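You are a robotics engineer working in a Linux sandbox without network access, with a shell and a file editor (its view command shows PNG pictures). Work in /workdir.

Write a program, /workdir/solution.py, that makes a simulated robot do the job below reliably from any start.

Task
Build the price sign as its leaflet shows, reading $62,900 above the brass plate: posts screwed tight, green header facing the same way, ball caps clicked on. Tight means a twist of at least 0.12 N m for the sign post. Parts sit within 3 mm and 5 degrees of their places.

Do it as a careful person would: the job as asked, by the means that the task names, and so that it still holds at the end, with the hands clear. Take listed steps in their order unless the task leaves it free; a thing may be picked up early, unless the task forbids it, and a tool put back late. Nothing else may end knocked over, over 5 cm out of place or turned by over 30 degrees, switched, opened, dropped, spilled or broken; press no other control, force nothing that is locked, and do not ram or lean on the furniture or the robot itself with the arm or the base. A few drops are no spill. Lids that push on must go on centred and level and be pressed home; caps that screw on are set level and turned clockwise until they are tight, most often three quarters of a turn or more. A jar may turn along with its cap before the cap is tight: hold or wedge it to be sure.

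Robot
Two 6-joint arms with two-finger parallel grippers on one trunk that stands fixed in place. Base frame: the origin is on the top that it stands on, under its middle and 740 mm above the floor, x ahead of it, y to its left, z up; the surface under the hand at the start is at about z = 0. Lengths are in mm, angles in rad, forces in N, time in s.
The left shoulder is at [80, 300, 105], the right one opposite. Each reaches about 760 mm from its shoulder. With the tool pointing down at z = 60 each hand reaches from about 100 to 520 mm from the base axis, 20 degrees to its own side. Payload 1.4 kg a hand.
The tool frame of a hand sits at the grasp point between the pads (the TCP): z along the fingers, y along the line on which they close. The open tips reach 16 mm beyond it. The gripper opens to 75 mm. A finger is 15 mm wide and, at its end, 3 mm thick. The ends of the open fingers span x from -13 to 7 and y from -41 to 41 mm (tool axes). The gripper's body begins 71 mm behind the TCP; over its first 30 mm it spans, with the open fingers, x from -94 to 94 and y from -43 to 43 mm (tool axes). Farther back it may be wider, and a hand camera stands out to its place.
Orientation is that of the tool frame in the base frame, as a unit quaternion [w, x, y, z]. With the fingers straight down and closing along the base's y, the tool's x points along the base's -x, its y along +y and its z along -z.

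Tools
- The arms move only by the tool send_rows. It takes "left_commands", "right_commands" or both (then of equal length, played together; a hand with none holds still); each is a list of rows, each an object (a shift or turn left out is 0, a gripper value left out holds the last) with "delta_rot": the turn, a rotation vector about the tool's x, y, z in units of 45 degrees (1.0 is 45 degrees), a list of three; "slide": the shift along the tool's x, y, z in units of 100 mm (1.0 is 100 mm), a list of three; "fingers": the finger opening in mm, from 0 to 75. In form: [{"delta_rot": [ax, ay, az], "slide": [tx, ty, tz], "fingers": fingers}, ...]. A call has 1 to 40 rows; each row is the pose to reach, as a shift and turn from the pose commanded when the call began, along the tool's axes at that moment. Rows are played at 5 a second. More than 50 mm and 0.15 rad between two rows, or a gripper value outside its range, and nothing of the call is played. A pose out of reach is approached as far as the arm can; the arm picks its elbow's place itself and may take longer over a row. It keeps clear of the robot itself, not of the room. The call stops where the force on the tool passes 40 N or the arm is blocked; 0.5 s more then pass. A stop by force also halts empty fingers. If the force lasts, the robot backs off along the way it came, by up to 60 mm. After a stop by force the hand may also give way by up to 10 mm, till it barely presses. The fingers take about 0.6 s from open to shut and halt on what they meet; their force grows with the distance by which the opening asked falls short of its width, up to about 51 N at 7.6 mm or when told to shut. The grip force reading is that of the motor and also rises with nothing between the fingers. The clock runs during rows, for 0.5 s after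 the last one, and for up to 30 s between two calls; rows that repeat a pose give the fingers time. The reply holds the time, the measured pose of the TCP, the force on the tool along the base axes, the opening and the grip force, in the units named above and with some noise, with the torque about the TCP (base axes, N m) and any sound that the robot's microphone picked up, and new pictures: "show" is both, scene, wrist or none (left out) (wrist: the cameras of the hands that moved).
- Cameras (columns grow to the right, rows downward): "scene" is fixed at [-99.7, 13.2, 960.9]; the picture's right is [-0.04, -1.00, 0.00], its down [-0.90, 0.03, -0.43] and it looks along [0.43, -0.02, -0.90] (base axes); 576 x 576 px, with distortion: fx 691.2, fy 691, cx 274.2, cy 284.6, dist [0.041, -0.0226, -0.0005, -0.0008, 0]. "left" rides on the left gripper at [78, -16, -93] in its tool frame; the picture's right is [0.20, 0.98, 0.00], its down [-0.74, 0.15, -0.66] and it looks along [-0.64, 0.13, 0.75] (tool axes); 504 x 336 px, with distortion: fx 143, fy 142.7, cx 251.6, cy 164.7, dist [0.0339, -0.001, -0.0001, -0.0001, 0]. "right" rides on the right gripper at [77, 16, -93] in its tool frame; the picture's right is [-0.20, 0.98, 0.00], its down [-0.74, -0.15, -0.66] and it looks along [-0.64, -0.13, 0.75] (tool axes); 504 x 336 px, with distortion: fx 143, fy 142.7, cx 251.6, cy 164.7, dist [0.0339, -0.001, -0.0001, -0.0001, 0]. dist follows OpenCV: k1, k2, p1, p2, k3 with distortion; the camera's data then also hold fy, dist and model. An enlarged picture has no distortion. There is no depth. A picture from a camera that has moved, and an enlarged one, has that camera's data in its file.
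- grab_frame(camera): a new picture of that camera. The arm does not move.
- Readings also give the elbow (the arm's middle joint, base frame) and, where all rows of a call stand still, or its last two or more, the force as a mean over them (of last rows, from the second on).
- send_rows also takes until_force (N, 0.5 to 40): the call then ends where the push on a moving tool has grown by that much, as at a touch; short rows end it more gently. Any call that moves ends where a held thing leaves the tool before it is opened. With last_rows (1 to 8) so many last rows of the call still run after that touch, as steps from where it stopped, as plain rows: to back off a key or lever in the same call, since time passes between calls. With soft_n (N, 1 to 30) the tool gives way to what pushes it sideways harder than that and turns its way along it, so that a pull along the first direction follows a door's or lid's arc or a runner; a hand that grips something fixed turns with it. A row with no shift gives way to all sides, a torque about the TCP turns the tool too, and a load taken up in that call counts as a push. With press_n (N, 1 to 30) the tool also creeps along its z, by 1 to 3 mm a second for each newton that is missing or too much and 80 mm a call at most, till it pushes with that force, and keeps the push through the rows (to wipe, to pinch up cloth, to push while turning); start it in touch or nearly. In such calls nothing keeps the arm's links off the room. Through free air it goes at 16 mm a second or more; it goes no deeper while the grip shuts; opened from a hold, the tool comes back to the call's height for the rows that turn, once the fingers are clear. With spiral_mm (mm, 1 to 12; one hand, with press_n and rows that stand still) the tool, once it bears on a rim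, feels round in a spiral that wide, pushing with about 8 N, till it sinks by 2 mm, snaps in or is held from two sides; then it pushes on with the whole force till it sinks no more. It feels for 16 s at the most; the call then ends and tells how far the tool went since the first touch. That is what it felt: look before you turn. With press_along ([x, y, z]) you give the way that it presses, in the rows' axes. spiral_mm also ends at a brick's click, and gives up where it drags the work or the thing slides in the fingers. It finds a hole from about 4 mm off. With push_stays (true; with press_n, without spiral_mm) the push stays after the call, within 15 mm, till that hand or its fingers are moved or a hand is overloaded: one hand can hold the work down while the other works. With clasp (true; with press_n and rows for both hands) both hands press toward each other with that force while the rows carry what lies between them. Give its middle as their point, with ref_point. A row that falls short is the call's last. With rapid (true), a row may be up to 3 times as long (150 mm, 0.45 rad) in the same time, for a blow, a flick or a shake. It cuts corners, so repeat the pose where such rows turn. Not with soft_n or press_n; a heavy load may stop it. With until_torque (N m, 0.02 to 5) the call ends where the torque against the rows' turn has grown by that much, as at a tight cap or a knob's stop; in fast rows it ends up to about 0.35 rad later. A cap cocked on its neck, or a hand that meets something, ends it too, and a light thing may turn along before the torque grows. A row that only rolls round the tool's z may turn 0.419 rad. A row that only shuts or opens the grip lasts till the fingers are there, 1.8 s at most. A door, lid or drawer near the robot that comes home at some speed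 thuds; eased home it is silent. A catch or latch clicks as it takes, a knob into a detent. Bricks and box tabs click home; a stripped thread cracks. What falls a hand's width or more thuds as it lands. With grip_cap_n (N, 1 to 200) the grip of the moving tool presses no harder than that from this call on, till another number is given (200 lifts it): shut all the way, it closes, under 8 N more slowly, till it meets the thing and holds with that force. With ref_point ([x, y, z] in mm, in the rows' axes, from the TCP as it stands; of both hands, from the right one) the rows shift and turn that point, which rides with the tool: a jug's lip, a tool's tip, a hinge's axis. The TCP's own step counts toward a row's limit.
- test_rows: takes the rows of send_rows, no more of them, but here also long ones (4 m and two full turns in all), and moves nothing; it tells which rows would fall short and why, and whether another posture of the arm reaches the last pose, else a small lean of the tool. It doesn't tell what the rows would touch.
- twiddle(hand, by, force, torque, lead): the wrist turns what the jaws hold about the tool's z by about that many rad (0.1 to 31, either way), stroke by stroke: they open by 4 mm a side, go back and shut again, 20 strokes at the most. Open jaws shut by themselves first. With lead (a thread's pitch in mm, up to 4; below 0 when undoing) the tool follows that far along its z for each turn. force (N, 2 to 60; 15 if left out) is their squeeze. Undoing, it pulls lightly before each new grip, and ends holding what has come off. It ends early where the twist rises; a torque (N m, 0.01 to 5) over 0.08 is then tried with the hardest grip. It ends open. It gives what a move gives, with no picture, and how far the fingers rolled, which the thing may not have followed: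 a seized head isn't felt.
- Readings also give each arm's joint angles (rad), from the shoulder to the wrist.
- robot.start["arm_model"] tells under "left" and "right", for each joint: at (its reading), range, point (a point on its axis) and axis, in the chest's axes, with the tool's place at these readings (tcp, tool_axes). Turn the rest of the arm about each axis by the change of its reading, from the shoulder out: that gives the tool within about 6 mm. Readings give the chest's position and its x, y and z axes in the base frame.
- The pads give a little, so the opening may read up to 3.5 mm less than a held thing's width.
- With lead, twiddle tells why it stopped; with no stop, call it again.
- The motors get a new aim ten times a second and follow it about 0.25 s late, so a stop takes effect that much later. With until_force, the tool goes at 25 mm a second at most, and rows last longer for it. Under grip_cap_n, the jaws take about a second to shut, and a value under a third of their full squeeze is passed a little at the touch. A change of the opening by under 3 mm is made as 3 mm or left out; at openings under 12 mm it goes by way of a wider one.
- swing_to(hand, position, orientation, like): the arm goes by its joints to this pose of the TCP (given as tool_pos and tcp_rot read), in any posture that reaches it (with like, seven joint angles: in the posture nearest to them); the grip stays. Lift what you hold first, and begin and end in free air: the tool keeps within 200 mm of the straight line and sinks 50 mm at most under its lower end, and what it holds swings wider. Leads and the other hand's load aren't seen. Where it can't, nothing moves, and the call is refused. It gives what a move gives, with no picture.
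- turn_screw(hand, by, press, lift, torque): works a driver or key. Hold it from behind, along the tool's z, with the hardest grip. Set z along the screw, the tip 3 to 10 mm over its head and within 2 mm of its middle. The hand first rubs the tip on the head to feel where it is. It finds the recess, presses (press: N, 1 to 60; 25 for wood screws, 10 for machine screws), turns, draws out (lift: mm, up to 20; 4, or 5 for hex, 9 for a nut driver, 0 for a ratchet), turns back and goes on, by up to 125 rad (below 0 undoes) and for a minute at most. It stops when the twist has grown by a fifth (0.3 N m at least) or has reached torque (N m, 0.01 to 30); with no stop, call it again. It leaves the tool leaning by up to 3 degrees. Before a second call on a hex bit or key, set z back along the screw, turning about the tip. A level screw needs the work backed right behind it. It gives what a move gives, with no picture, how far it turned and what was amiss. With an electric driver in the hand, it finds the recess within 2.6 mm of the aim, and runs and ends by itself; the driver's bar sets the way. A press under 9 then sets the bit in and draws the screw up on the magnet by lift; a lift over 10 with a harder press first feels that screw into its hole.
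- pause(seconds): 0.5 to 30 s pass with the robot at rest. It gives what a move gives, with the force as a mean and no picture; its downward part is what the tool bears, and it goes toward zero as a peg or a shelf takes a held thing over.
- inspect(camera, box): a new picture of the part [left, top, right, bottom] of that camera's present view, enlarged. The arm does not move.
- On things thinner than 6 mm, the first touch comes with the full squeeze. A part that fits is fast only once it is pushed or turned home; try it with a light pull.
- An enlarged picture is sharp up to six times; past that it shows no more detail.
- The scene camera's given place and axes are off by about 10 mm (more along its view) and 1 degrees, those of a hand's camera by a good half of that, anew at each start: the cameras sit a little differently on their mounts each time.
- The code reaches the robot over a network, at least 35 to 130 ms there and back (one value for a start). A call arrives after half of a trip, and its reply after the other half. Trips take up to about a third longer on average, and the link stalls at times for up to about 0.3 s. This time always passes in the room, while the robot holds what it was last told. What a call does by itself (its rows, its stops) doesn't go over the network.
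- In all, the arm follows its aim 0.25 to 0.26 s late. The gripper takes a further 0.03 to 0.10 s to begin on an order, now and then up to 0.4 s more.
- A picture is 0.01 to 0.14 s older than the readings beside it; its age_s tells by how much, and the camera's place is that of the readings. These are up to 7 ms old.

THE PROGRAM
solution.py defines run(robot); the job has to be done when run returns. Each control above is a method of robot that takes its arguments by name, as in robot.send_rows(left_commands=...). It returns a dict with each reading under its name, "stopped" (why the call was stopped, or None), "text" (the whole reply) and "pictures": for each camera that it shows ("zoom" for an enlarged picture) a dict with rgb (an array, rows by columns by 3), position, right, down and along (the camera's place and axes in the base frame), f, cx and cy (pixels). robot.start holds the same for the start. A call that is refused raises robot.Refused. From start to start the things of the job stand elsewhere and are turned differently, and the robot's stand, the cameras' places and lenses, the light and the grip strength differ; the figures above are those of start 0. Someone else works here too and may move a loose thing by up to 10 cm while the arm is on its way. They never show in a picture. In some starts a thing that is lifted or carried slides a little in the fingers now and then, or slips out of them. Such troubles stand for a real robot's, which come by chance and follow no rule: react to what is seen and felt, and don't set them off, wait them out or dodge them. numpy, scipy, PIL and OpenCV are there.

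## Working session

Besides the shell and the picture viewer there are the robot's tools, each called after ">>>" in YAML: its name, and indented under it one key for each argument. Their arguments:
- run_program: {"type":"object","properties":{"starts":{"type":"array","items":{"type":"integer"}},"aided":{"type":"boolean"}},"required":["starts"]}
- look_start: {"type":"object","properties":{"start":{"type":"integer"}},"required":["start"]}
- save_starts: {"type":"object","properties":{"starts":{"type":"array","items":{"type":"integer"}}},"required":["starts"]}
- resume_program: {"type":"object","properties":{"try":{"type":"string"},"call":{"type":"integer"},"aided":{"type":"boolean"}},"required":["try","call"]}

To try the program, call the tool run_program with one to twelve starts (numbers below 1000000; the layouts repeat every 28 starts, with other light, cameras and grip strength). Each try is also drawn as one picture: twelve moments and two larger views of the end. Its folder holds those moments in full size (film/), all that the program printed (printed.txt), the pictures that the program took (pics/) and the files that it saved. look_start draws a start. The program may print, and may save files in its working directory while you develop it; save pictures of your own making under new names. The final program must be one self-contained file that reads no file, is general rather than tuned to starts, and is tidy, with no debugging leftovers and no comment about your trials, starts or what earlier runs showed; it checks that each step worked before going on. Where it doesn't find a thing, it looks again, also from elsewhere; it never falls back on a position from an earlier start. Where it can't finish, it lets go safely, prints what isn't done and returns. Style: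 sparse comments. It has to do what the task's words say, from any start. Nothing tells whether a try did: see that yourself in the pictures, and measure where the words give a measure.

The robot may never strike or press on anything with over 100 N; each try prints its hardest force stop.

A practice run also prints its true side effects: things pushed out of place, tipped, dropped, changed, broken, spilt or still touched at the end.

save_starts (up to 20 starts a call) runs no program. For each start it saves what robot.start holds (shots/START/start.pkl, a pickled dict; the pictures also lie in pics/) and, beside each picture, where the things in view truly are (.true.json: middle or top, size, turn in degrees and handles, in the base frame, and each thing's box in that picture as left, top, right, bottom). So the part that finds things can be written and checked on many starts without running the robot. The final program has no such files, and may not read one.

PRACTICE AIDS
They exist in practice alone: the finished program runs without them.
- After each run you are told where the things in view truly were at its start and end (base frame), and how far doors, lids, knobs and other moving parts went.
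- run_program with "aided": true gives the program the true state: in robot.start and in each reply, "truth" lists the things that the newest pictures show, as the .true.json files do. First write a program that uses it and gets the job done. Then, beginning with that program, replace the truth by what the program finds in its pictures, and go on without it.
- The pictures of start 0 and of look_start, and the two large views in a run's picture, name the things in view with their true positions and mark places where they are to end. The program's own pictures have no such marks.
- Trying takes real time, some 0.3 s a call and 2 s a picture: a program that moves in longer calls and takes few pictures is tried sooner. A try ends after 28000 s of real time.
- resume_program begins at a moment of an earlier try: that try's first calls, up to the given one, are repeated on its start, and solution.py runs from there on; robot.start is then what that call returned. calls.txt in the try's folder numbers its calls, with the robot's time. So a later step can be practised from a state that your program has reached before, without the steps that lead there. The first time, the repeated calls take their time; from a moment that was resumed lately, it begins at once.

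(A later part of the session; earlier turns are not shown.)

```bash
cd /workdir && cat src/g_bench.py src/h_plan.py
```

```text
# ---------------------------------------------------------------- finding the things

class Trouble(Exception):
    """A step did not work out."""


class Bench:
    """The cameras, the arms and the things on the table."""

    def __init__(self, robot):
        self.robot, self.belief = robot, Belief()
        self.arms = [Arm(robot, self.belief, side) for side in ("left", "right")]
        self.scene = Camera(self.belief, "scene", robot.start["pictures"]["scene"])
        self.plinth, self.rack, self.leaflet, self.header, self.trunk = (
            Thing(self.belief, kind) for kind in (PLINTH, RACK, LEAFLET, HEADER, TRUNK))
        self.posts, self.caps, self.tiles = ([Thing(self.belief, kind) for _ in range(count)]
                                             for kind, count in ((POST, 2), (CAP, 2), (TILE, 8)))
        self.trunk.attach(self.belief, np.eye(4), 0)
        for k, tile in enumerate(self.tiles):
            tile.attach(self.rack, rack_slot(k), IN_SLOT)
        self.things = [self.leaflet, self.plinth, self.rack, self.header, *self.posts, *self.caps, *self.tiles]

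    def other(self, arm):
        return self.arms[arm is self.arms[0]]

    def located(self):
        return [thing for thing in self.things if thing.located] + [self.trunk]

    def landmarks(self):
        return [self.plinth, self.rack] + [part for part in (*self.posts, self.header) if part.parent is self.plinth]

    def blockers(self):
        return self.located() + [part for arm in self.arms for part in (arm, *arm.fingers.values())]

    def shoot(self, camera, reply=None):
        if not reply or camera.name not in reply["pictures"]:
            reply = self.robot.grab_frame(camera=camera.name)
        return Picture(reply["pictures"][camera.name], camera)

    def zoom(self, camera, pts, most=6., border=1.15):
        """An enlarged picture that takes in the points."""
        size = camera.lens.size
        px = np.clip(camera.lens.pixels(pts), 0, size)
        half = size * np.clip((border * np.ptp(px, axis=0) / size).max(), 1 / most, 0.99) / 2
        middle = np.clip((px.min(0) + px.max(0)) / 2, half, size - half)
        corners = np.r_[middle - half, middle + half].round().astype(int)
        return Picture(self.robot.inspect(camera=camera.name, box=corners.tolist())["pictures"]["zoom"], camera)

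    def observe(self, pictures, things, doubt=None):
        things = [thing for thing in dict.fromkeys(things) if thing.located]
        shares = self.belief.observe(pictures, things, self.blockers(), doubt)
        snap(pictures, things, self)  #dbg
        return shares

    def check(self, pictures, things, landmarks=()):
        """Like observe, but things whose outline fits badly are also tried with more freedom."""
        before = self.belief.state()
        shares = self.observe(pictures, [*things, *landmarks])
        for thing in things:
            if shares.get(thing, 1) > 0.65 or not (thing.parent is self.belief or thing.parent in self.arms):
                continue
            after = self.belief.state()
            self.belief.x, self.belief.P = (part.copy() for part in before)
            thing.loosen(on_table(7, 2 + 100 / thing.shape.radius) if thing.parent is self.belief else SLIDING)
            loosened = self.belief.state()
            again = self.observe(pictures, [*things, *landmarks])
            if again.get(thing, 0) > max(SEEN, shares[thing] + 0.15):
                log("  LOOSENED", thing.name)  #dbg
                before, shares = loosened, again
            else:
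                self.belief.x, self.belief.P = after
        return shares

    def hidden(self, eye, pts, but):
        return np.any([b.hides(b.pose, eye, pts) for b in self.blockers() if b not in but], 0)

    def unexplained(self, pic, but=None):
        """A mask of the pixels that show free table within the job's area, or things not yet located."""
        grid = np.mgrid[4:pic.size[1]:8, 4:pic.size[0]:8][::-1].transpose(1, 2, 0)
        spots = pic.on_plane(grid.reshape(-1, 2), 30)
        free = (spots[:, 0] > -30) & (norm(spots, axis=1) < 1100)
        if self.leaflet.located:
            free &= (apply(inv(self.leaflet.pose), spots)[:, 1] < 45) & (np.abs(spots[:, 1]) < 520)
        for part in self.arms:
            free &= ~part.hides(part.pose, pic.pose[:3, 3], spots)
        free = cv2.resize(free.reshape(grid.shape[:2]).astype(np.uint8), None, fx=8, fy=8, interpolation=cv2.INTER_NEAREST)
        free = window(free, (0, 0), pic.size) > 0
        for thing in self.located():
            if thing not in (self.leaflet, self.trunk, but):
                free &= cv2.dilate(pic.mask(thing.shape, thing.pose).astype(np.uint8), np.ones((5, 5))) == 0
        return free

    def votes(self, pic, kind, but=None, material=None):
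        material = material or ("paper" if kind is TILE else kind.shape.material)
        against = 0.15 if kind in (PLINTH, RACK, LEAFLET) else 0.5
        return ((pic.likeness(material) - against) / (1 - against) * self.unexplained(pic, but)).astype(np.float32)

    def forget_moved(self, pic):
        """Drop the places of those things on the table that the scene picture no longer shows there."""
        for thing in self.things[1:]:
            if thing.parent is not self.belief:
                continue
            if thing.shape.radius > 100:
                slid = best_overlap(pic, self.votes(pic, thing.kind, thing), thing.shape, thing.pose, 120)[2]
                log("slid", thing.name, (slid - thing.pose)[:3, 3].round(1))  #dbg
                if norm((slid - thing.pose)[:3, 3]) > 12:
                    thing.parent = None
                    continue
            if self.check([self.zoom(self.scene, thing.points())], [thing]).get(thing, 1) < SEEN:
                thing.parent = None

    def search(self, pic):
        """Locate those missing things that the picture shows."""
        for thing in (self.leaflet, self.plinth, self.rack, self.header):
            if not thing.located:
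                self.search_large(pic, thing)
        for group, material in ((self.posts + self.caps, "bright brass"), (self.tiles, "paper")):
            tried = []
            for _ in range(10):
                missing = [thing for thing in group if thing.parent is None]
                if not missing:
                    break
                spots = [px for px in patches(pic, self.votes(pic, missing[0].kind, None, material), 90)
                         if all(norm(px - old) > 3 for old in tried)]
                if not spots:
                    break
                tried.append(spots[0])
                self.search_small(pic, spots[0], missing)

    def search_large(self, pic, thing):
        votes = self.votes(pic, thing.kind)
        trials = [best_pose(pic, votes, thing.kind, px) for px in patches(pic, votes, 1000)[:3]]
        for gain, fill, T in sorted(trials, key=lambda trial: -trial[0])[:2]:
            log("large", thing.name, round(gain), round(fill, 2), T[:3, 3].round(), round(yaw_of(T) / DEG))  #dbg
            if fill < 0.2:
                continue
            if T[:3, 0] @ thing.rel[:3, 0] < 0:
                T = T @ turn(Z, np.pi)
            thing.attach(self.belief, T, on_table(40, 4))
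            if thing is self.leaflet:
                return
            close = self.zoom(pic.camera, thing.points())
            if self.observe([close], [thing], doubts(4, 2, 2, 1, 0.7, 1)).get(thing, 0) > SEEN:
                self.read(close, thing)
                return
            thing.parent = None

    def search_small(self, pic, px, missing):
        spot = pic.on_plane(px, 30)
        if not within_job(spot):
            return
        close = self.zoom(pic.camera, spot + 45 * np.r_[np.eye(3), -np.eye(3)], most=6 if pic.camera is self.scene else 3)
        votes = self.votes(close, missing[0].kind)
        kinds = [TILE] if missing[0].kind is TILE else [POST, CAP]
        gain, fill, T, kind = max(((*best_pose(close, votes, kind, close.pixels(spot)), kind) for kind in kinds),
                                  key=lambda trial: trial[0])
        thing = next((thing for thing in missing if thing.kind is kind), None)
        log("small", kind.name, round(gain), round(fill, 2), T[:3, 3].round(), T[:3, 2].round(2))  #dbg
        if thing and fill > 0.5:
            thing.attach(self.belief, T, on_table(40, 8), apply(T, thing.shape.centre))
            if self.observe([close], [thing], doubts(1, 1, 1, 3, 3, 3)).get(thing, 0) < SEEN:
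                thing.parent = None

    def read(self, pic, thing):
        if thing.kind is TILE:
            self.read_tile(pic, thing)
        elif thing.kind is HEADER:
            self.read_header(pic, thing)

    @staticmethod
    def read_header(pic, header):
        """Tell the header's front, which bears light lettering, from its plain back."""
        for side in (np.eye(4), turn(Z, np.pi)):
            face = pic.face(header.pose @ side, (-73, 73), -4, (19, 38))
            if face is not None:
                dark, light = np.percentile(face.mean(-1), [20, 85])
                log("header text", light / dark)  #dbg
                if not 1.35 < light / dark < 2:
                    header.redefine(side if light > 1.5 * dark else side @ turn(Z, np.pi))
                    header.sign = HEADING
                return

    def shows_plate(self, pic):
        face = pic.face(self.plinth.pose, (-45, 45), -36, (-4, 32), least=0.03)
        log("plate", face is not None and np.median(pic.likeness("plate", face), 1).max())  #dbg
        return face is not None and np.median(pic.likeness("plate", face), 1).max() > 0.3

    @staticmethod
    def read_tile(pic, tile):
        """Find a tile's sign, and with it its front and its top."""
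        middle, readings = shift(*tile.shape.centre), []
        for flip in (np.eye(4), *(middle @ turn(axis, np.pi) @ inv(middle) for axis in (X, Y, Z))):
            face = pic.face(tile.pose @ flip, (-21, 21), -4, (14, 66))
            if face is not None:
                readings.append((*read_glyph(face), flip))
        sign, fit, flip = max(readings, key=lambda reading: reading[1], default=(None, 0, None))
        if fit > 0.75:
            tile.sign = sign
            tile.redefine(flip)


def within_job(spot):
    return abs(spot[1]) < 520 and 0 < spot[0] < 620


# ---------------------------------------------------------------- planning

Site = namedtuple("Site", "anchor rel entry grasps", defaults=[None])
Hold = namedtuple("Hold", "cost spin out")


def level_spins(kind, T, grasp, step=15):
    """The turns of a round part about its axis that leave the closing line level and the fingers pointing down."""
    spins = np.array([turn(Z, angle) for angle in np.arange(0, 360 if kind.round else 1, step) * DEG])
    tools = T @ spins @ grasp.pose
    return spins[(np.abs(tools[:, 2, 1]) < 0.15) & (tools[:, 2, 2] < -0.05)]


class Planner:
    """Chooses hands, grasps, viewpoints and routes that keep clear of everything."""

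    def __init__(self, bench):
        self.bench, self.dice, self.foreseen = bench, np.random.default_rng(0), []

    def gaps(self, pts, ignore=()):
        """How far points are from the located things and from the sides of the job's area."""
        things = [(thing.shape, thing.pose) for thing in self.bench.located() if thing not in ignore]
        across = [thing.pose[1, 3] for thing in self.bench.located()]
        side = np.minimum(max(320, max(across) + 80) - pts[:, 1], pts[:, 1] - min(-320, min(across) - 80))
        gaps = np.minimum(np.maximum(side, pts[:, 2] - 75), np.maximum(side + 110, pts[:, 2] - 170))
        gaps = np.maximum(gaps, 190 - pts[:, 0])
        for shape, T in things + self.foreseen:
            gaps = np.minimum(gaps, shape.distance(apply(inv(T), pts)))
        return gaps

    def room(self, arm, q, gap, ignore=(), other_q=None, slack=0):
        """The least clearance of an arm and of what it holds, for each row of joint angles."""
        centres, radii = arm.balls(q, gap)
        own = arm.own_room(q, centres[:, radii < 45], radii[radii < 45])
        if arm.held and arm.held not in ignore:
            T = arm.chain.forward(q)[0] @ arm.held.rel
            centres = np.concatenate([centres, arm.held.shape.skin @ T[:, :3, :3].transpose(0, 2, 1) + T[:, None, :3, 3]], 1)
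            radii = np.r_[radii, np.zeros(len(arm.held.shape.skin))]
        pts = centres.reshape(-1, 3)
        gaps = np.minimum(self.gaps(pts, [arm.held, *ignore]), pts[:, 2])
        other = self.bench.other(arm)
        balls, sizes = other.balls(other.q if other_q is None else other_q, other.gap)
        column = other.chain.points[0] * [(1, 1, 1), (1, 1, 0.3)]
        balls, sizes = np.r_[balls[sizes > 8], column], np.r_[sizes[sizes > 8], 50, 50]
        gaps = np.minimum(gaps, (cdist(pts, balls) - sizes).min(1) + slack)
        return np.minimum(2 * own + slack, (gaps.reshape(len(q), -1) - radii).min(1))

    def way_out(self, thing, T, entry):
        """Two shifts from a pose: up and out of its seat, then to where the thing can be carried off."""
        for height, aside in itertools.product(entry + np.arange(16, 100, 12), (0, -24, 24)):
            offset = height * Z + aside * unit(T[:3, 1] * (1, 1, 0))
            if self.gaps(apply(T, thing.shape.skin) + offset, [thing]).min() >= 13:
                break
        return height * Z, offset

    @staticmethod
    def strain(arm, tools):
        """Joint angles for tool poses, and a cost that grows toward the joints' limits and with the reach."""
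        q = arm.chain.inverse(tools)
        margin, reach = arm.margin(q), norm(tools[..., :2, 3] - arm.chain.points[0, :2], axis=-1)
        cost = (2 * ramp(-margin, -0.25, 0) ** 2 + 4 * ramp(reach, 350, 750) ** 2 + 4 * ramp(-reach, -260, -60) ** 2
                + 0.5 * (q[..., 5] / 2) ** 2 + 0.5 * (q[..., 4] - np.pi / 2) ** 2)
        for barred in arm.barred:
            cost = np.where(np.abs(q - barred).max(-1) < 0.2, np.inf, cost)
        return q, np.where(margin > 0.05, cost, np.inf)

    def holds(self, thing, T, entry, allowed=None, askew=False, slack=0):
        """For each arm and grasp, the cheapest way to hold a thing at T and to lift it from there.

        A lying cap may be approached askew: it swings into line as the fingers close on its ball.
        Where nothing else serves, the hand may come closer to the robot, which checks that itself.
        """
        found, out, top = {}, self.way_out(thing, T, entry), apply(T, thing.shape.pts)[:, 2].max()
        for arm, (k, grasp) in itertools.product(self.bench.arms, enumerate(thing.kind.grasps)):
            spins = level_spins(thing.kind, T, grasp)
            if not len(spins) or (allowed and k not in allowed):
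                continue
            slants = np.array([0, -16, 16, -32, 32] if askew and thing.kind is CAP and T[2, 2] < 0.5 else [0]) * DEG
            swings = [shift(z=BALL) @ turn(T[2, :3], slant) @ shift(z=-BALL) for slant in slants]
            spins, slants = np.concatenate([swing @ spins for swing in swings]), np.repeat(slants, len(spins))
            tools = T @ spins @ (inv(thing.rel) if thing is arm.held and k == thing.grasp else grasp.pose)
            above = self.lifted(arm, tools, top + ABOVE - tools[0, 2, 3])
            q, cost = self.strain(arm, np.stack([tools, shift(*out[0]) @ tools, shift(*out[1]) @ tools, above], 1))
            cost = grasp.cost + cost.max(1) + 8 * np.abs(slants) + slack / 4
            rows = np.flatnonzero(np.isfinite(cost))
            if not len(rows):
                continue
            room = self.room(arm, q[rows].reshape(-1, 6), grasp.width + OPENING, [thing], self.bench.other(arm).rest, slack)
            room = room.reshape(-1, 4)
            cost[rows] += np.where((room > [1, 3, 6, 6]).all(1), 3 * ramp(-room[:, 1:].min(1), -25, 0) ** 2, np.inf)
            best = cost.argmin()
            if np.isfinite(cost[best]):
                found[arm, k] = Hold(cost[best], spins[best], out)
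        return found or ({} if slack or not askew else self.holds(thing, T, entry, allowed, askew, 25))

    def relays(self, thing, starts, ends):
        """Sites where a thing held in one of the ways starts can be set down and be taken in one of the ways ends."""
        bench, kind, sites = self.bench, thing.kind, []
        if kind is TILE:
            taken = [tile.rel[0, 3] for tile in bench.tiles if tile.parent is bench.rack and tile is not thing]
            sites = [(0, Site(bench.rack, rack_slot(k), 11)) for k in range(8)
                     if all(abs(rack_slot(k)[0, 3] - x) > 20 for x in taken)]
        places = np.array([shift(x, y) for x in range(120, 481, 30) for y in range(-330, 331, 30)])
        wanted, rated = (25 if kind is HEADER else 60), []
        for rest, yaws in kind.rests if kind is CAP else kind.rests[:1]:
            for yaw in np.arange(0, 360 if len(yaws) > 1 else 1, 15 if kind is HEADER else 30) * DEG:
                stance = turn(Z, yaw) @ rest
                skin = apply(stance, thing.shape.skin[::3])
                free = self.gaps((places[:, None, :3, 3] + skin).reshape(-1, 3), [thing]).reshape(len(places), -1).min(1)
                spots, costs = places[free > 14] @ stance, {}
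                for arm, k in {*starts, *ends}:
                    tools = spots[:, None] @ level_spins(kind, stance, kind.grasps[k], 45) @ kind.grasps[k].pose
                    costs[arm, k] = kind.grasps[k].cost + self.strain(arm, tools)[1].min(1, initial=np.inf)
                total = (np.min([starts[key] + costs[key] for key in starts], 0) + 3 * ramp(-free[free > 14], -wanted, 0)
                         + np.min([ends[key].cost + costs[key] for key in ends], 0))
                rated += [(total[k], 3 * ramp(-free[free > 14][k], -wanted, 0), spots[k]) for k in np.argsort(total)[:3]]
        rated.sort(key=lambda entry: entry[0])
        return sites + [(cramped + 3 * (kind is TILE), Site(bench.belief, T, 0)) for _, cramped, T in rated[:16]]

    def onward(self, thing, site, starts, direct=True):
        """The cheapest of the given holds to go on with, and the site and hold that it leads to next."""
        def at(site):
            return self.holds(thing, site.anchor.pose @ site.rel, site.entry, site.grasps)

        ends = at(site)
        plans = [(starts[key] + ends[key].cost, key, site, ends[key]) for key in starts if key in ends and direct]
        if starts and ends and min((plan[0] for plan in plans), default=np.inf) > 6 + min(starts.values()):
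            for extra, relay in self.relays(thing, starts, ends):
                there = at(relay)
                rest = min((there[key].cost + ends[key].cost for key in there if key in ends), default=np.inf)
                plans += [(starts[key] + there[key].cost + rest + extra + 3, key, relay, there[key])
                          for key in starts if key in there]
        return min((plan for plan in plans if np.isfinite(plan[0])), key=lambda plan: plan[0], default=None)

    @staticmethod
    def lifted(arm, tools, height, most=25):
        """Tool poses lifted by that much; they lean outward where the joints need it."""
        across = unit(np.cross(tools[:, :3, 3] - arm.chain.points[0], Z))
        tries = np.array([shift(z=height) @ tools for _ in range(0, most, 8)])
        for lean, poses in zip(range(0, most, 8), tries):
            poses[:, :3, :3] = Rotation.from_rotvec(across * lean * DEG).as_matrix() @ tools[:, :3, :3]
        return tries[(arm.margin(arm.chain.inverse(tries)) > 0.08).argmax(0), np.arange(len(tools))]

    def above(self, arm, tool, thing):
        return self.lifted(arm, tool[None], thing.points()[:, 2].max() + ABOVE - tool[2, 3])[0]

    def raised(self, arm, q, height):
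        higher = arm.chain.inverse(self.lifted(arm, arm.chain.forward([q])[0], height, 70)[0])
        return higher if arm.margin(higher) > 0.04 else q

    def route(self, arm, goal, gap, margin=22):
        """Joint angles that lead clear to the goal."""
        start = arm.q
        ends = self.room(arm, np.array([start, goal]), gap)

        def rate(path):
            q = np.vstack([np.linspace(a, b, int(np.abs(b - a).max() / 0.04) + 2) for a, b in zip(path, path[1:])])
            T = arm.chain.forward(q)[0]
            steps = norm(np.diff(T[:, :3, 3], axis=0), axis=1) + 40 * norm(np.diff(q, axis=0), axis=1)
            way = np.r_[0, np.cumsum(steps)]
            need = np.minimum(margin, np.minimum(ends[0] + 0.12 * way, ends[1] + 0.12 * way[::-1]) - 2.5)
            room = self.room(arm, q, gap)
            risk = 3 * ramp(-room, -50, 0) + 2 * ramp(-T[:, 2, 3], -170, -90)
            return max(0, (need - room).max()), steps @ (1 + risk[1:]), room.min()

        lifts = [[self.raised(arm, q, max(least, level - arm.chain.forward(q)[0][2, 3])) for q in (start, goal)]
                 for least, level in ((0, 130), (25, 170), (50, 210), (90, 260))]
        paths = [[start, goal]] + [[start, *pair, goal] for pair in lifts]
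        rated = [(rate(path), path) for path in paths]
        for _ in range(80):
            if min(score for score, _ in rated)[0] == 0:
                break
            a, b = lifts[self.dice.integers(4)]
            via = self.raised(arm, (a + b) / 2 + self.dice.normal(0, 0.35, 6), self.dice.uniform(0, 120))
            if arm.margin(via) > 0.04:
                rated.append((rate([start, a, via, b, goal]), [start, a, via, b, goal]))
        (lack, _, least), path = min(rated, key=lambda entry: entry[0])
        log("  route", len(path), "lack", round(lack, 1), "ends", ends.round(1))  #dbg
        if lack and least < min(margin / 4, ends.min() - 5):
            raise Trouble("there is no clear way for the arm")
        return path

    def vantage(self, arm, pts, facing=Z, near=130, margin=40, but=()):
        """Joint angles from which the hand's camera sees points well, from the side that they face."""
        middle, count = pts.mean(0), 12000
        away = unit(self.dice.normal(size=(count, 3)) + Z + facing)
        eye = middle + away * self.dice.uniform(near, near + 300, (count, 1))
        right = unit(np.cross(away, self.dice.normal(size=(count, 3))))
        cameras = np.tile(np.eye(4), (count, 1, 1))
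        cameras[:, :3] = np.stack([right, np.cross(-away, right), -away, eye], -1)
        cameras = cameras @ turn(X, -22 * DEG)
        seen = (pts - eye[:, None]) @ cameras[:, :3, :3]
        x, y = (seen[..., :2] / np.maximum(seen[..., 2:], 1)).transpose(2, 0, 1)
        q = arm.chain.inverse(cameras @ inv(arm.camera.rel))
        good = ((np.abs(x) < 1.3) & (y > -0.95) & (y < -0.08)).all(1) & (away @ facing > 0.18) & (arm.margin(q) > 0.1)
        cost = norm(eye - middle, axis=1) / np.maximum(away @ facing, 0.01) ** 0.7 + 25 * norm(q - arm.q, axis=1)
        best = np.flatnonzero(good)[np.argsort(cost[good])][:2000]
        for k in best[self.room(arm, q[best], arm.gap) > margin] if len(best) else ():
            if not self.bench.hidden(eye[k], pts, [arm, *arm.fingers.values(), *but]).any() and arm.reaches(q[k]):
                return q[k]
        return None
```

```bash
cd /workdir && cat src/b_vision.py src/c_chain.py src/d_parts.py; cat dev/k1.py dev/dbg.py dev/q5.py
```

```text
# ---------------------------------------------------------------- pictures

def chroma(rgb):
    level = np.log(rgb + 4.)
    return level[..., 0] - level[..., 1], level[..., 1] - level[..., 2]


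def ramp(x, low, high):
    return np.clip((x - low) / (high - low), 0, 1)


def table_colour(rgb):
    """The colour of the commonest chroma among the pixels of middling brightness."""
    rgb = cv2.blur(rgb.astype(np.float32), (5, 5))
    level = rgb.mean(-1)
    rgb = rgb[(level > 0.55 * np.percentile(level, 80)) & (level < 235)]
    uv = np.stack(chroma(rgb), 1)
    near = np.ones(len(uv), bool)
    for radius in (0.12, 0.08, 0.05):
        off = norm(uv - np.median(uv[near], 0), axis=1)
        near = off <= max(radius, off.min())
    u, v = np.median(uv[near], 0)
    return (np.median(rgb[near, 1]) + 4) * np.exp([u, 0, -v]) - 4


def likeness(material, rgb, table):
    """How well colours fit a material, from 0 to 1, judged against the colour of the grey table."""
    u, v = (a - b for a, b in zip(chroma(rgb), chroma(table)))
    level = rgb.mean(-1)
    if material == "red":
        return ramp(u - 0.7 * np.maximum(v, 0), 0.06, 0.20)
    if material == "green":
        return ramp(0.5 * np.minimum(v, 0.15) - u, 0.11, 0.24)
    if material == "brass":
        return ramp(v - 0.3 * np.maximum(u - 0.3, 0), 0.11, 0.28)
    if material == "bright brass":
        return ramp(v, 0.40, 0.65)
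    if material == "plate":
        return ramp(v, 0.28, 0.50) * (1 - likeness("red", rgb, table))
    if material == "wood":
        return ramp(v, 0.08, 0.20) * ramp(u, 0.0, 0.08) * ramp(v - 0.7 * u, -0.05, 0.03)
    if material == "dark":
        return ramp(-level, -115, -80) * ramp(-np.abs(u), -0.25, -0.15) * ramp(-v, -0.2, -0.08)
    grey = ramp(-np.abs(u), -0.22, -0.12) * ramp(-v, -0.24, -0.12)
    return grey * (ramp(level / table.mean(), 1.15, 1.35) if material == "paper" else ramp(level, 35, 60))


def camera_pose(shot):
    return pose(upright(np.array([shot["right"], shot["down"], shot["along"]], float).T), shot["position"])


class Picture:
    """A shot with its lens; its pose follows what is believed about the camera that took it."""

    def __init__(self, shot, camera):
        self.rgb = cv2.GaussianBlur(shot["rgb"].astype(np.float32), (0, 0), 0.7)
        self.camera = camera
        if camera.arm:
            camera.arm.stand(camera_pose(shot) @ inv(camera.mount))
        self.f = np.array([shot["f"], shot.get("fy", shot["f"])])
        self.c = np.array([shot["cx"], shot["cy"]]) - 0.5
        self.k = np.array(shot.get("dist", np.zeros(5)), float)
        self.size = np.array(self.rgb.shape[1::-1])

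    @property
    def pose(self):
        return self.camera.pose

    def distort(self, xy):
        k, x, y = self.k, xy[..., 0], xy[..., 1]
        r = np.minimum(x * x + y * y, 6.)
        s = 1 + r * (k[0] + r * (k[1] + r * k[4]))
        return np.stack([x * s + 2 * k[2] * x * y + k[3] * (r + 2 * x * x),
                         y * s + 2 * k[3] * x * y + k[2] * (r + 2 * y * y)], -1)

    def project(self, pts):
        """Pixels of points given in the camera's frame."""
        return self.distort(pts[..., :2] / np.maximum(pts[..., 2:], 1.)) * self.f + self.c

    def pixels(self, pts):
        return self.project(apply(inv(self.pose), pts))

    def on_plane(self, px, z):
        """Where the sight lines of pixels meet the level z."""
        seen = (np.asarray(px, float) - self.c) / self.f
        xy = seen.copy()
        for _ in range(8):
            xy += 0.9 * (seen - self.distort(xy))
        C = self.pose
        ray = np.concatenate([xy, np.ones_like(xy[..., :1])], -1) @ C[:3, :3].T
        return C[:3, 3] + ray * (z - C[2, 3]) / np.minimum(ray[..., 2:], -1e-3)

    def inside(self, px, margin=2):
        return ((px >= margin) & (px < self.size - 1 - margin)).all(-1)

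    def colours(self, px):
        px = px.astype(np.float32)
        return cv2.remap(self.rgb, px[..., 0], px[..., 1], cv2.INTER_LINEAR, borderMode=cv2.BORDER_REPLICATE)

    def likeness(self, material, rgb=None):
        return likeness(material, self.rgb if rgb is None else rgb, self.camera.table)

    def face(self, T, x, y, z, least=0.12):
        """The colours, one to the mm, on a part of the plane y of a thing at T; None unless it faces the camera."""
        across, up = np.meshgrid(np.arange(*x), np.arange(*z))
        pts = apply(T, np.stack([across, np.full(up.shape, y), up], -1))
        px = self.pixels(pts)
        facing = unit(self.pose[:3, 3] - pts.mean((0, 1))) @ -T[:3, 1]
        return self.colours(px) if facing > least and self.inside(px).all() else None

    def silhouette(self, shape, T, border=0):
        """A mask of the shape at T and the pixel of the mask's corner; None if it is far out of view."""
        local = inv(self.pose) @ T
        hulls = [self.project(apply(local, solid.pts)) for solid, _ in shape.solids]
        low, high = np.floor(np.vstack(hulls).min(0)) - border, np.ceil(np.vstack(hulls).max(0)) + border
        if (high - low > 3 * self.size).any() or apply(local, shape.pts)[:, 2].min() < 10:
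            return None
        mask = np.zeros((high - low + 1).astype(int)[::-1], np.uint8)
        for px in hulls:
            cv2.fillConvexPoly(mask, cv2.convexHull(((px - low) * 16).round().astype(np.int32)), 1, shift=4)
        return mask, low.astype(int)

    def mask(self, shape, T):
        outline = self.silhouette(shape, T)
        if outline is None:
            return np.zeros(self.size[::-1], bool)
        return window(outline[0], -outline[1], self.size) > 0


def read_glyph(face):
    """The sign that fits a tile's face (x from -21, z from 14) best, and how well it fits."""
    def strokes(image):
        return cv2.GaussianBlur(image, (0, 0), 1.2) - cv2.GaussianBlur(image, (0, 0), 6)

    level = face.mean(-1)
    ink = strokes(1 - level / cv2.morphologyEx(level, cv2.MORPH_CLOSE, np.ones((9, 9))))
    fits = {}
    for sign, lines in GLYPHS.items():
        drawn = np.zeros((46, 36), np.float32)
        cv2.polylines(drawn, [np.int32(line).reshape(-1, 2) - np.int32([-18, 17]) for line in lines], False, 1, 2)
        fits[sign] = cv2.matchTemplate(ink, strokes(drawn), cv2.TM_CCOEFF_NORMED).max()
    log("   glyph", sorted(((round(float(v), 2), k) for k, v in fits.items()), reverse=True)[:3])  #dbg
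    return max(fits.items(), key=lambda item: item[1])


def window(image, corner, size):
    """A part of an image, filled with zeros where it reaches beyond it."""
    move = np.array([[1., 0, -corner[0]], [0, 1, -corner[1]]])
    return cv2.warpAffine(image, move, (int(size[0]), int(size[1])), flags=cv2.INTER_NEAREST)


def best_overlap(pic, votes, shape, T, play):
    """Slide a shape over the table, by play mm at most, to where it covers the most votes.

    Returns their sum, the share of the silhouette that this makes, and the new pose.
    """
    outline = pic.silhouette(shape, T)
    if outline is None:
        return 0, 0, T
    mask, corner = outline
    centre = apply(T, shape.centre)
    reach = int(np.clip(play * pic.f[0] / norm(centre - pic.pose[:3, 3]), 2, 200))
    area = window(votes, corner - reach, np.array(mask.shape[::-1]) + 2 * reach)
    _, gain, _, spot = cv2.minMaxLoc(cv2.matchTemplate(area, mask.astype(np.float32), cv2.TM_CCORR))
    moved = pic.on_plane(pic.pixels(centre) + spot - reach, centre[2])
    return gain, gain / mask.sum(), shift(*(moved - centre)) @ T


def patches(pic, votes, least):
    """The middles of the connected patches of positive votes that show at least so many mm² of table."""
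    mask = cv2.morphologyEx((votes > 0).astype(np.uint8), cv2.MORPH_CLOSE, np.ones((3, 3)))
    _, _, stats, middles = cv2.connectedComponentsWithStats(mask)
    stats, middles = stats[1:], middles[1:]
    scale = norm(pic.on_plane(middles, 20) - pic.pose[:3, 3], axis=1) / pic.f[0]
    area = stats[:, cv2.CC_STAT_AREA] * scale ** 2
    return [middles[k] for k in np.argsort(-area) if area[k] > least and stats[k, cv2.CC_STAT_AREA] > 8]


def best_pose(pic, votes, kind, middle):
    """The resting pose of a kind of thing that best explains the votes round a pixel, as best_overlap gives it."""
    shape, trials = kind.shape, []
    for rest, yaws in kind.rests:
        centre = apply(rest, shape.centre)
        spot = pic.on_plane(middle, centre[2])
        for yaw in yaws:
            T = flat(*spot[:2], yaw) @ shift(-centre[0], -centre[1]) @ rest
            trials.append(best_overlap(pic, votes, shape, T, 0.7 * shape.radius + 10))
    T = max(trials, key=lambda trial: trial[0])[2]
    about = shift(*apply(T, shape.centre))
    return max((best_overlap(pic, votes, shape, about @ turn(Z, angle) @ inv(about) @ T, 10)
                for angle in np.linspace(-1, 1, 7) * min(0.15, 10 / shape.radius)), key=lambda trial: trial[0])


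def pixel_rates(pic, T, p, normal):
    """How fast the points p of a shape at T (camera frame) move along the normals under a twist of the shape."""
    q = apply(T, p)
    px = pic.project(q)
    rate = np.stack([((pic.project(q + 0.01 * axis) - px) * normal).sum(1) / 0.01 for axis in T[:3, :3].T], 1)
    return np.c_[rate, np.cross(p, rate)]


def find_edges(pic, T, shape, doubt, hidden):
    """Match the outline of a shape at T (camera frame), whose twist has the covariance doubt, to edges.

    Returns, for each match, the shape's point, the edge's pixel and normal, the pixels searched and the
    least scatter to expect; and how many points were sought.
    """
    eye = inv(T)[:3, 3]
    width = 2 if pic.f[0] < 250 else 3
    step = np.clip(5 * norm(eye - shape.centre) / pic.f[0], shape.radius / 60, 6)
    found, sought = [np.zeros((0, 9))], 0
    for material, p, tangent, out in shape.contours(eye, step):
        q = apply(T, p)
        keep = (q[:, 2] > 15) & pic.inside(pic.project(q), 2 * width)
        if keep.any():
            keep[keep] = ~hidden(p[keep]) & ~hidden(p[keep] + 2 * out[keep] + (material == "rim") * 0.5 * Z)
        p, q, tangent, out = p[keep], q[keep], tangent[keep], out[keep]
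        px = pic.project(q)
        along = unit(pic.project(q + 0.1 * tangent @ T[:3, :3].T) - px)
        normal = along[:, ::-1] * (1, -1)
        normal *= np.sign(((pic.project(q + 0.1 * out @ T[:3, :3].T) - px) * normal).sum(1))[:, None]
        rates = pixel_rates(pic, T, p, normal)
        spread = np.sqrt(((rates @ doubt) * rates).sum(1))
        scale = norm(rates[:, :3], axis=1)
        scatter = np.maximum(0.5, 0.15 * scale)
        reach = np.minimum(3 * spread + np.maximum(3, 4 * scatter), 90)
        keep = (spread < 2 * scale) & (scale > 1) if material == "rim" else np.ones(len(p), bool)
        if not keep.any():
            continue
        p, px, along, normal, reach, scatter = (a[keep] for a in (p, px, along, normal, reach, scatter))
        where, seen = strongest_edges(pic, material, px, along, normal, reach, width)
        found.append(np.c_[p, px + where[:, None] * normal, normal, reach, scatter][seen])
        sought += len(p)
    return np.split(np.vstack(found), [3, 5, 7, 8], axis=1), sought


def strongest_edges(pic, material, px, along, normal, reach, width):
    """How far along each normal the material ends, and whether such an edge was seen."""
    span = int(reach.max()) + 2 * width + 1
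    offsets = np.arange(-span, span + 1)
    line = px[:, None] + offsets[None, :, None] * normal[:, None]
    profile = np.mean([pic.colours(line + s * along[:, None]) for s in (-1.5, 0, 1.5)], 0)
    smooth = cv2.blur(profile, (width, 1), anchor=(0, 0))
    mid = np.arange(2 * width, len(offsets) - 2 * width)
    inner, outer = smooth[:, mid - 2 * width + 1], smooth[:, mid + width]
    slope = norm(profile[:, mid + 1] - profile[:, mid - 1], axis=-1)
    if material == "rim":
        gate = ramp(np.log((inner[..., 0] + 4) / (outer[..., 0] + 4)), 0.05, 0.2)
    elif material == "white":
        gate = pic.likeness(material, inner) * ramp(norm(inner - outer, axis=-1), 5, 15)
    elif material == "dark":
        gate = pic.likeness(material, inner) * ramp(outer.mean(-1) / (inner.mean(-1) + 4), 1.1, 1.4)
    else:
        inside, outside = (np.maximum(pic.likeness(material, rgb), (material == "red") * pic.likeness("plate", rgb))
                           for rgb in (inner, outer))
        gate = ramp(inside - outside, 0.2, 0.6)
    if material == "brass":
        brighter = pic.likeness("bright brass", inner) - pic.likeness("bright brass", outer)
        gate = np.maximum(gate, 0.6 * outside * ramp(brighter, 0.5, 0.9))
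    if material == "green":
        greener = ramp(chroma(outer)[0] - chroma(inner)[0], 0.01, 0.06)
        gate = np.maximum(gate, 0.7 * greener * ramp(outer.mean(-1) / (inner.mean(-1) + 4), 1.1, 1.4))
    peak = np.zeros(slope.shape, bool)
    peak[:, 1:-1] = (slope[:, 1:-1] >= slope[:, :-2]) & (slope[:, 1:-1] > slope[:, 2:])
    far = np.abs(offsets[mid]) / reach[:, None]
    score = peak * gate * np.sqrt(slope) * (1 - 0.5 * far ** 2) * (far <= 1) * pic.inside(line[:, mid], width)
    best = np.clip(score.argmax(1), 1, len(mid) - 2)
    a, b, c = (slope[np.arange(len(px)), best + d] for d in (-1, 0, 1))
    return offsets[mid][best] + 0.5 * (a - c) / np.minimum(a - 2 * b + c, -1e-6), score.max(1) > 1.2


# ---------------------------------------------------------------- kinematics

class Chain:
    """The kinematics of one arm as its model gives them; all methods take batches."""

    JOINTS = [0, 1, 3, 4, 5, 6]

    def __init__(self, start, side):
        model = start["arm_model"][side]
        chest = pose(np.array(start["chest axes"], float).T, start["chest position"])
        self.at = np.array(model["at"])[self.JOINTS]
        self.limits = np.array(model["range"])[self.JOINTS].T
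        self.points = apply(chest, np.array(model["point"])[self.JOINTS])
        self.axes = unit(np.array(model["axis"])[self.JOINTS] @ chest[:3, :3].T)
        self.home = pose(upright(chest[:3, :3] @ np.array(model["tool_axes"]).T), apply(chest, model["tcp"]))
        p, a = self.points, self.axes
        self.wrist = p[5] + a[5] * ((p[4] - p[5]) @ a[5])

    def forward(self, q):
        """The tool's pose, and a point and the direction of each joint's axis."""
        q = np.asarray(q, float)
        T = np.broadcast_to(np.eye(4), q.shape[:-1] + (4, 4))
        points, axes = [], []
        for j, (p, a) in enumerate(zip(self.points, self.axes)):
            points.append(T[..., :3, :3] @ p + T[..., :3, 3])
            axes.append(T[..., :3, :3] @ a)
            angle, K = (q[..., j] - self.at[j])[..., None, None], skew(a)
            link = np.zeros(T.shape)
            link[..., :3, :3] = np.eye(3) + np.sin(angle) * K + (1 - np.cos(angle)) * (K @ K)
            link[..., :3, 3], link[..., 3, 3] = p - link[..., :3, :3] @ p, 1
            T = T @ link
        return T @ self.home, np.stack(points, -2), np.stack(axes, -2)

    def inverse(self, T):
        """Joint angles with the elbow up; not a number where the pose is out of reach."""
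        p, a = self.points, self.axes
        ahead = unit(np.cross(a[1], Z))
        side = np.cross(Z, ahead)
        move = T @ inv(self.home)
        wrist = move[..., :3, :3] @ self.wrist + move[..., :3, 3] - p[0]
        bearing = np.arctan2(wrist @ side, wrist @ ahead)
        c, s = np.cos(bearing), np.sin(bearing)
        roll = move[..., :3, :3] @ a[5]

        def plane(v):
            return v @ ahead + 1j * v[..., 2]

        def turned(v):
            return c * (v @ ahead) + s * (v @ side) + 1j * v[..., 2]

        pitch = -np.angle(turned(roll) / plane(a[5]))
        across = np.arcsin(np.clip(c * (roll @ side) - s * (roll @ ahead), -1, 1))
        upper, fore = plane(p[2] - p[1]), plane(p[3] - p[2])
        span = turned(wrist) - plane(self.wrist - p[3]) * np.exp(-1j * pitch) - plane(p[1] - p[0])
        cosine = (abs(span) ** 2 - abs(upper) ** 2 - abs(fore) ** 2) / (2 * abs(upper) * abs(fore))
        elbow = np.arccos(np.where(abs(cosine) < 0.985, cosine, np.nan)) + np.angle(fore / upper)
        with np.errstate(invalid="ignore"):
            shoulder = -np.angle(span / (upper + fore * np.exp(-1j * elbow)))
        q = self.at + np.stack([bearing * np.sign(a[0, 2]), shoulder, elbow, pitch - shoulder - elbow,
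                                (across - np.arcsin(a[5] @ side)) * np.sign(np.cross(a[4], a[5]) @ side), 0 * c], -1)
        short = self.forward(q)[0]
        q[..., 5] += np.sign(a[5] @ self.home[:3, 2]) * np.arctan2((short[..., :3, 1] * T[..., :3, 0]).sum(-1),
                                                                  (short[..., :3, 0] * T[..., :3, 0]).sum(-1))
        return q

    def margin(self, q):
        return np.nan_to_num(np.minimum(q - self.limits[0], self.limits[1] - q).min(-1), nan=-9.)


# ---------------------------------------------------------------- the parts and the gripper

PRICE, HEADING = "$62900", "heading"
PLINTH_TOP, SLOT_FLOOR, RACK_FLOOR, STUD_X = 26, 12.5, 5, 162
POST_FOOT, POST_SHOULDER, POST_TOP, BAR, BALL = 26.8, 69, 93, 12, 24.5
OPENING, ABOVE = 22, 28
DOWN = pose(np.diag([-1., 1, -1]))

# The strokes on a tile's face: x from its middle and z from its foot, in turn.
GLYPHS = {
    "$": [[1, 59, 1, 22], [10, 50, 5, 53, -4, 53, -9, 48, -5, 43, 6, 39, 10, 33, 6, 28, -4, 28, -9, 32]],
    "0": [[0, 57, 6, 55, 10, 47, 10, 35, 6, 27, 0, 24, -6, 27, -11, 35, -11, 47, -6, 55, 0, 57]],
    "1": [[-7, 50, 1, 57, 1, 24]],
    "2": [[-14, 51, -10, 56, -3, 57, 3, 54, 5, 48, 2, 41, -14, 25, 5, 25], [14, 26, 12, 20]],
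    "3": [[-9, 53, -3, 57, 5, 56, 9, 50, 7, 44, -1, 42, 7, 40, 11, 33, 7, 26, -1, 24, -9, 29]],
    "4": [[5, 24, 5, 57, -11, 34, 11, 34]],
    "5": [[9, 56, -8, 56, -9, 42, 0, 45, 8, 42, 10, 35, 7, 27, 0, 24, -6, 25, -10, 29]],
    "6": [[7, 57, 0, 57, -6, 53, -10, 44, -11, 34, -7, 27, 0, 24, 7, 27, 11, 34, 7, 41, 0, 43, -7, 41, -11, 34]],
    "7": [[-10, 56, 10, 56, -3, 24]],
    "8": [[0, 42, -8, 47, -7, 54, 0, 57, 7, 54, 8, 47, 0, 42, -10, 36, -8, 27, 0, 24, 8, 27, 10, 36, 0, 42]],
    "9": [[-7, 24, 0, 25, 6, 28, 10, 37, 11, 48, 7, 55, 0, 57, -7, 55, -11, 48, -7, 41, 0, 39, 7, 41, 11, 48]],
}

Grasp = namedtuple("Grasp", "pose width cost")
Kind = namedtuple("Kind", "name shape rests grasps round", defaults=((), False))


def slot_rims(count, pitch, z):
    rims = []
    for x, s in itertools.product((np.arange(count) - (count - 1) / 2) * pitch, (-1, 1)):
        rims.append([(x - 21.6, s * 4.6, z), (x + 21.6, s * 4.6, z), -s * Y])
        rims.append([(x + s * 21.6, -4.6, z), (x + s * 21.6, 4.6, z), -s * X])
    return rims


def lying(shape, T, count):
    """A resting pose on the table and the headings to try for it."""
    return shift(z=-apply(T, shape.pts)[:, 2].min()) @ T, np.arange(count) * 2 * np.pi / count


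def grasps(z, width, tilts, spins=(0,), back=0., cost=0.):
    """Grasps round the point z of a part's axis, from its top, tilted about the closing line."""
    return [Grasp(shift(z=z) @ turn(Z, spin * DEG) @ DOWN @ turn(Y, tilt * DEG) @ shift(z=-back), width,
                  cost + (tilt / 45) ** 2 * (not back)) for spin in spins for tilt in tilts]


def make_kinds():
    level, along = np.eye(4), np.arange(0, 180, 4) * DEG
    plinth = Shape((box((-180, 180), (-36, 36), (0, PLINTH_TOP)), "red"),
                   *[(lathe((4, PLINTH_TOP), (4, 36.5), (3, 38), x=x), "brass") for x in (-STUD_X, STUD_X)],
                   rims=slot_rims(6, 47, PLINTH_TOP))
    rack = Shape((box((-215, 215), (-25, 25), (0, 16)), "wood"), rims=slot_rims(8, 52, 16))
    leaflet = Shape((Solid([(x, y + t, z) for x in (-210, 210) for t in (0, 3) for y, z in ((0, 0), (130, 266))]), "paper"))
    tile = Shape((box((-21, 21), (-4, 4), (0, 66)), "white"))
    gable = Solid([(x, y, z) for y in (-4, 4) for x, z in ((-125, BAR), (125, BAR), (125, 44), (-125, 44), (0, 80))])
    header = Shape((box((-180, 180), (-16, 16), (0, BAR)), "green"), (gable, "green"))
    post = Shape((lathe((10.7, 0), (10.7, 12), (10, POST_SHOULDER)), "brass"),
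                 (lathe((4, POST_SHOULDER), (4, 91.5), (3, POST_TOP)), "brass"))
    cap = Shape((lathe((10.4, 0), (10.4, 12.5), (7, 16)), "brass"),
                (lathe((7, 15), (12.3, 22), (12.5, 27.5), (9.5, 32), (3, 36)), "brass"))
    endwise = [Grasp(grasp.pose @ turn(Z, np.pi / 2), 36, 2) for grasp in grasps(18, 36, (-85, 85), back=7)]
    return (Kind("plinth", plinth, [(level, along)]),
            Kind("rack", rack, [(level, along)]),
            Kind("leaflet", leaflet, [(level, np.arange(-120, -59, 4) * DEG)]),
            Kind("tile", tile, [(level, along[::3]), lying(tile, turn(X, np.pi / 2), 16)],
                 grasps(60, 8, (0, -15, 15, -30, 30), (0, 180))),
            Kind("header", header, [(level, along)], grasps(58, 8, (0, -12, 12, -24, 24, -36, 36), (0, 180))),
            Kind("post", post, [(level, [0]), lying(post, turn(Y, np.pi / 2), 24)],
                 grasps(66, 20, [0]) + grasps(45, 20, (-55, 55, -90, 90), back=8, cost=1), True),
            Kind("cap", cap, [lying(cap, turn(Y, 85 * DEG), 24), (level, [0])],
                 grasps(BALL, 25, [s * tilt for tilt in (15, 32, 50, 60, 72, 85, 100, 115, 130, 145) for s in (-1, 1)], back=7)
                 + endwise, True))


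PLINTH, RACK, LEAFLET, TILE, HEADER, POST, CAP = make_kinds()


def finger_kind(side):
    def section(z, back, front, thick, bevel):
        return [(back, 0, z), (front + bevel, side * min(bevel, 1), z), (front, side * thick, z),
                (back, side * min(thick, 5), z)]

    tip, middle, root = section(16, -5.5, 6, 3, 0), section(-13, -26.5, 7, 8, 3), section(-35, -37, 8, 16.5, 0)
    return Kind("finger", Shape((Solid(tip + middle), "dark"), (Solid(middle + root), "dark")), ())


FINGERS = {side: finger_kind(side) for side in (-1, 1)}
FINGER_BALLS = np.array([(x, y, z, r) for z, y, r, xs in (
    (14, 1.5, 2, (-4, 4)), (7, 2, 3, (-9, 4)), (-1, 3, 3.5, (-14, -5, 4)), (-13, 4, 5, (-22, -9, 4)),
    (-24, 6, 7, (-26, -12, 2)), (-37, 8, 9, (-31, -15, 0)), (-56, 8, 13, (-58, -32, -4))) for x in xs], float)
PALM_BALLS = np.array([(-43 + 36 * np.cos(a), 29 * np.sin(a), -86, 16) for a in np.arange(8) * np.pi / 4]
                      + [(-43, 0, -118, 44), (25, 0, -100, 16), (50, 0, -100, 16)])
TRUNK = Kind("trunk", Shape((lathe((52, 0), (52, 95), sides=8), "dark"), (box((-200, 24), (-24, 24), (95, 500)), "dark")), ())


def rack_slot(k):
    return shift((k - 3.5) * 52, 0, RACK_FLOOR)


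def plinth_slot(k):
    return shift((k - 2.5) * 47, 0, SLOT_FLOOR)
# camera poses measured against the true plinth and rack, for error-model fitting
exec(open('/workdir/dev/lib.py').read())
run=sys.argv[1];s,R=records(run)
class Rb: start=s
Arm.PLAY=0.012
b=Bench(Rb);arms={a.name:a for a in b.arms}
tr={}
for t in s['truth']: tr.setdefault(t['name'],t)
F=lambda t:flat(*t['centre'][:2],t['yaw']*DEG)
pl0=tr['sign plinth'];b.plinth.attach(b.belief,F(pl0),on_table(0.3,0.3))
six,d=tr['six tile'],tr['nine tile'];v=np.subtract(six['centre'],d['centre']);yaw=np.arctan2(v[1],v[0])
b.rack.attach(b.belief,flat(*(np.add(six['centre'],d['centre'])/2)[:2],yaw)@shift(-26),on_table(0.3,0.15))
out=[];hist={'left':[],'right':[]};last=pl0;seen=None
for i,(n,k,r) in enumerate(R):
    if not isinstance(r,dict): continue
    if n=='send_rows':
        for a in b.arms:
            if a.name+'_commands' in k: a.take(r);hist[a.name].append(a.read_q.copy())
        stand=i
    cam=k.get('camera') or ('left' if 'left_commands' in k else 'right')
    pics=r.get('pictures') or {}
    shot=pics.get('zoom') or pics.get(cam)
    if cam=='scene' or shot is None: continue
    for t in r.get('truth') or []:
        if t['name']=='sign plinth' and (t['centre']!=last['centre'] or t['yaw']!=last['yaw']):
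            last=t;b.plinth.attach(b.belief,F(t),on_table(0.3,0.3))
    a=arms[cam];pic=Picture(shot,a.camera)
    if i<5:
        b.observe([pic],list(a.fingers.values()));continue
    if 'zoom' in pics: continue
    for _ in range(2):
        before=b.belief.state();sh=b.observe([pic],[b.plinth,b.rack])
        if sh and min(sh.values())>.6: break
        b.belief.x,b.belief.P=before;b.belief.fade(a.play,1,0.015)
    else:
        b.belief.x,b.belief.P=before;continue
    W=np.zeros((6,6));C=pic.pose
    for th in sh:
        sg=Sighting(pic,th,[(x,x.pose) for x in b.blockers()],0.03,None);H,w,_,blur=sg.linearise(0.4)
        blur=blur+np.array([.3,.3,0,0,0,.004 if th is b.plinth else .002])
        w=inv(np.eye(6)+w@np.diag(blur**2))@w;A=adjoint(inv(th.pose)@C);W+=A.T@w@A
    out.append(dict(i=i,side=cam,q=a.read_q.copy(),read=a.read.copy(),C=C,W=W,mount=a.camera.mount,rel=a.camera.rel,share=min(sh.values()),gap=a.gap,hist=np.array(hist[cam][-2:]),rows=k[cam+'_commands'][-3:]))
pickle.dump((s,out),open(f'/tmp/k_{run}.pkl','wb'));print(run,len(out),sum(1 for n,k,r in R if k.get('show')))


import pickle, time, traceback
np.set_printoptions(precision=2, suppress=True, linewidth=200)
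_LOG = []
_N = [0]


def log(*a):
    with open("log.txt", "a") as f:
        print(*a, file=f)


def snap(pictures, things, bench):
    for pic in pictures:
        im = (255 * (np.clip(pic.rgb, 0, 255) / 255) ** .7).astype('u1')[..., ::-1].copy()
        C = inv(pic.pose)
        for t in things:
            T = C @ t.pose
            for m, p, _, o in t.shape.contours(inv(T)[:3, 3], 2.):
                q = apply(T, p); q = q[q[:, 2] > 5]
                u = pic.project(q).round().astype(int)
                u = u[(u >= 0).all(1) & (u[:, 0] < im.shape[1]) & (u[:, 1] < im.shape[0])]; im[u[:, 1], u[:, 0]] = (255, 255, 0)
        cv2.putText(im, str(_N[0]), (3, 16), 0, .55, (0, 255, 255), 2)
        cv2.imwrite("s%03d.jpg" % _N[0], im, [cv2.IMWRITE_JPEG_QUALITY, 92]); log("  snap", _N[0], pic.camera.name); _N[0] += 1


class Recorder:
    def __init__(self, robot):
        self.robot, self.start, self.Refused, self.n = robot, robot.start, robot.Refused, 0
        self.file = open("rec.pkl", "wb"); pickle.dump(robot.start, self.file)

    def __getattr__(self, name):
        def call(**kw):
            self.n += 1
            try:
                r = getattr(self.robot, name)(**kw)
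            except self.robot.Refused as e:
                pickle.dump((name, kw, str(e)), self.file); log("REFUSED", name, e); raise
            pickle.dump((name, kw, r), self.file); self.file.flush()
            if name not in ("inspect", "grab_frame"):
                text = r["text"]
                extra = [l for l in text.split("\n") if not l.startswith(("left_", "right_", "clock", "chest"))]
                log("   #%d" % self.n, name, " ".join(extra)[:400])
            return r
        return call
def run(robot):
    try:
        job = Job(Recorder(robot))
        job.steps = job.steps[SKIP:]
        job.build()
        print("steps done", len(job.done))
    except Exception:
        traceback.print_exc()
```

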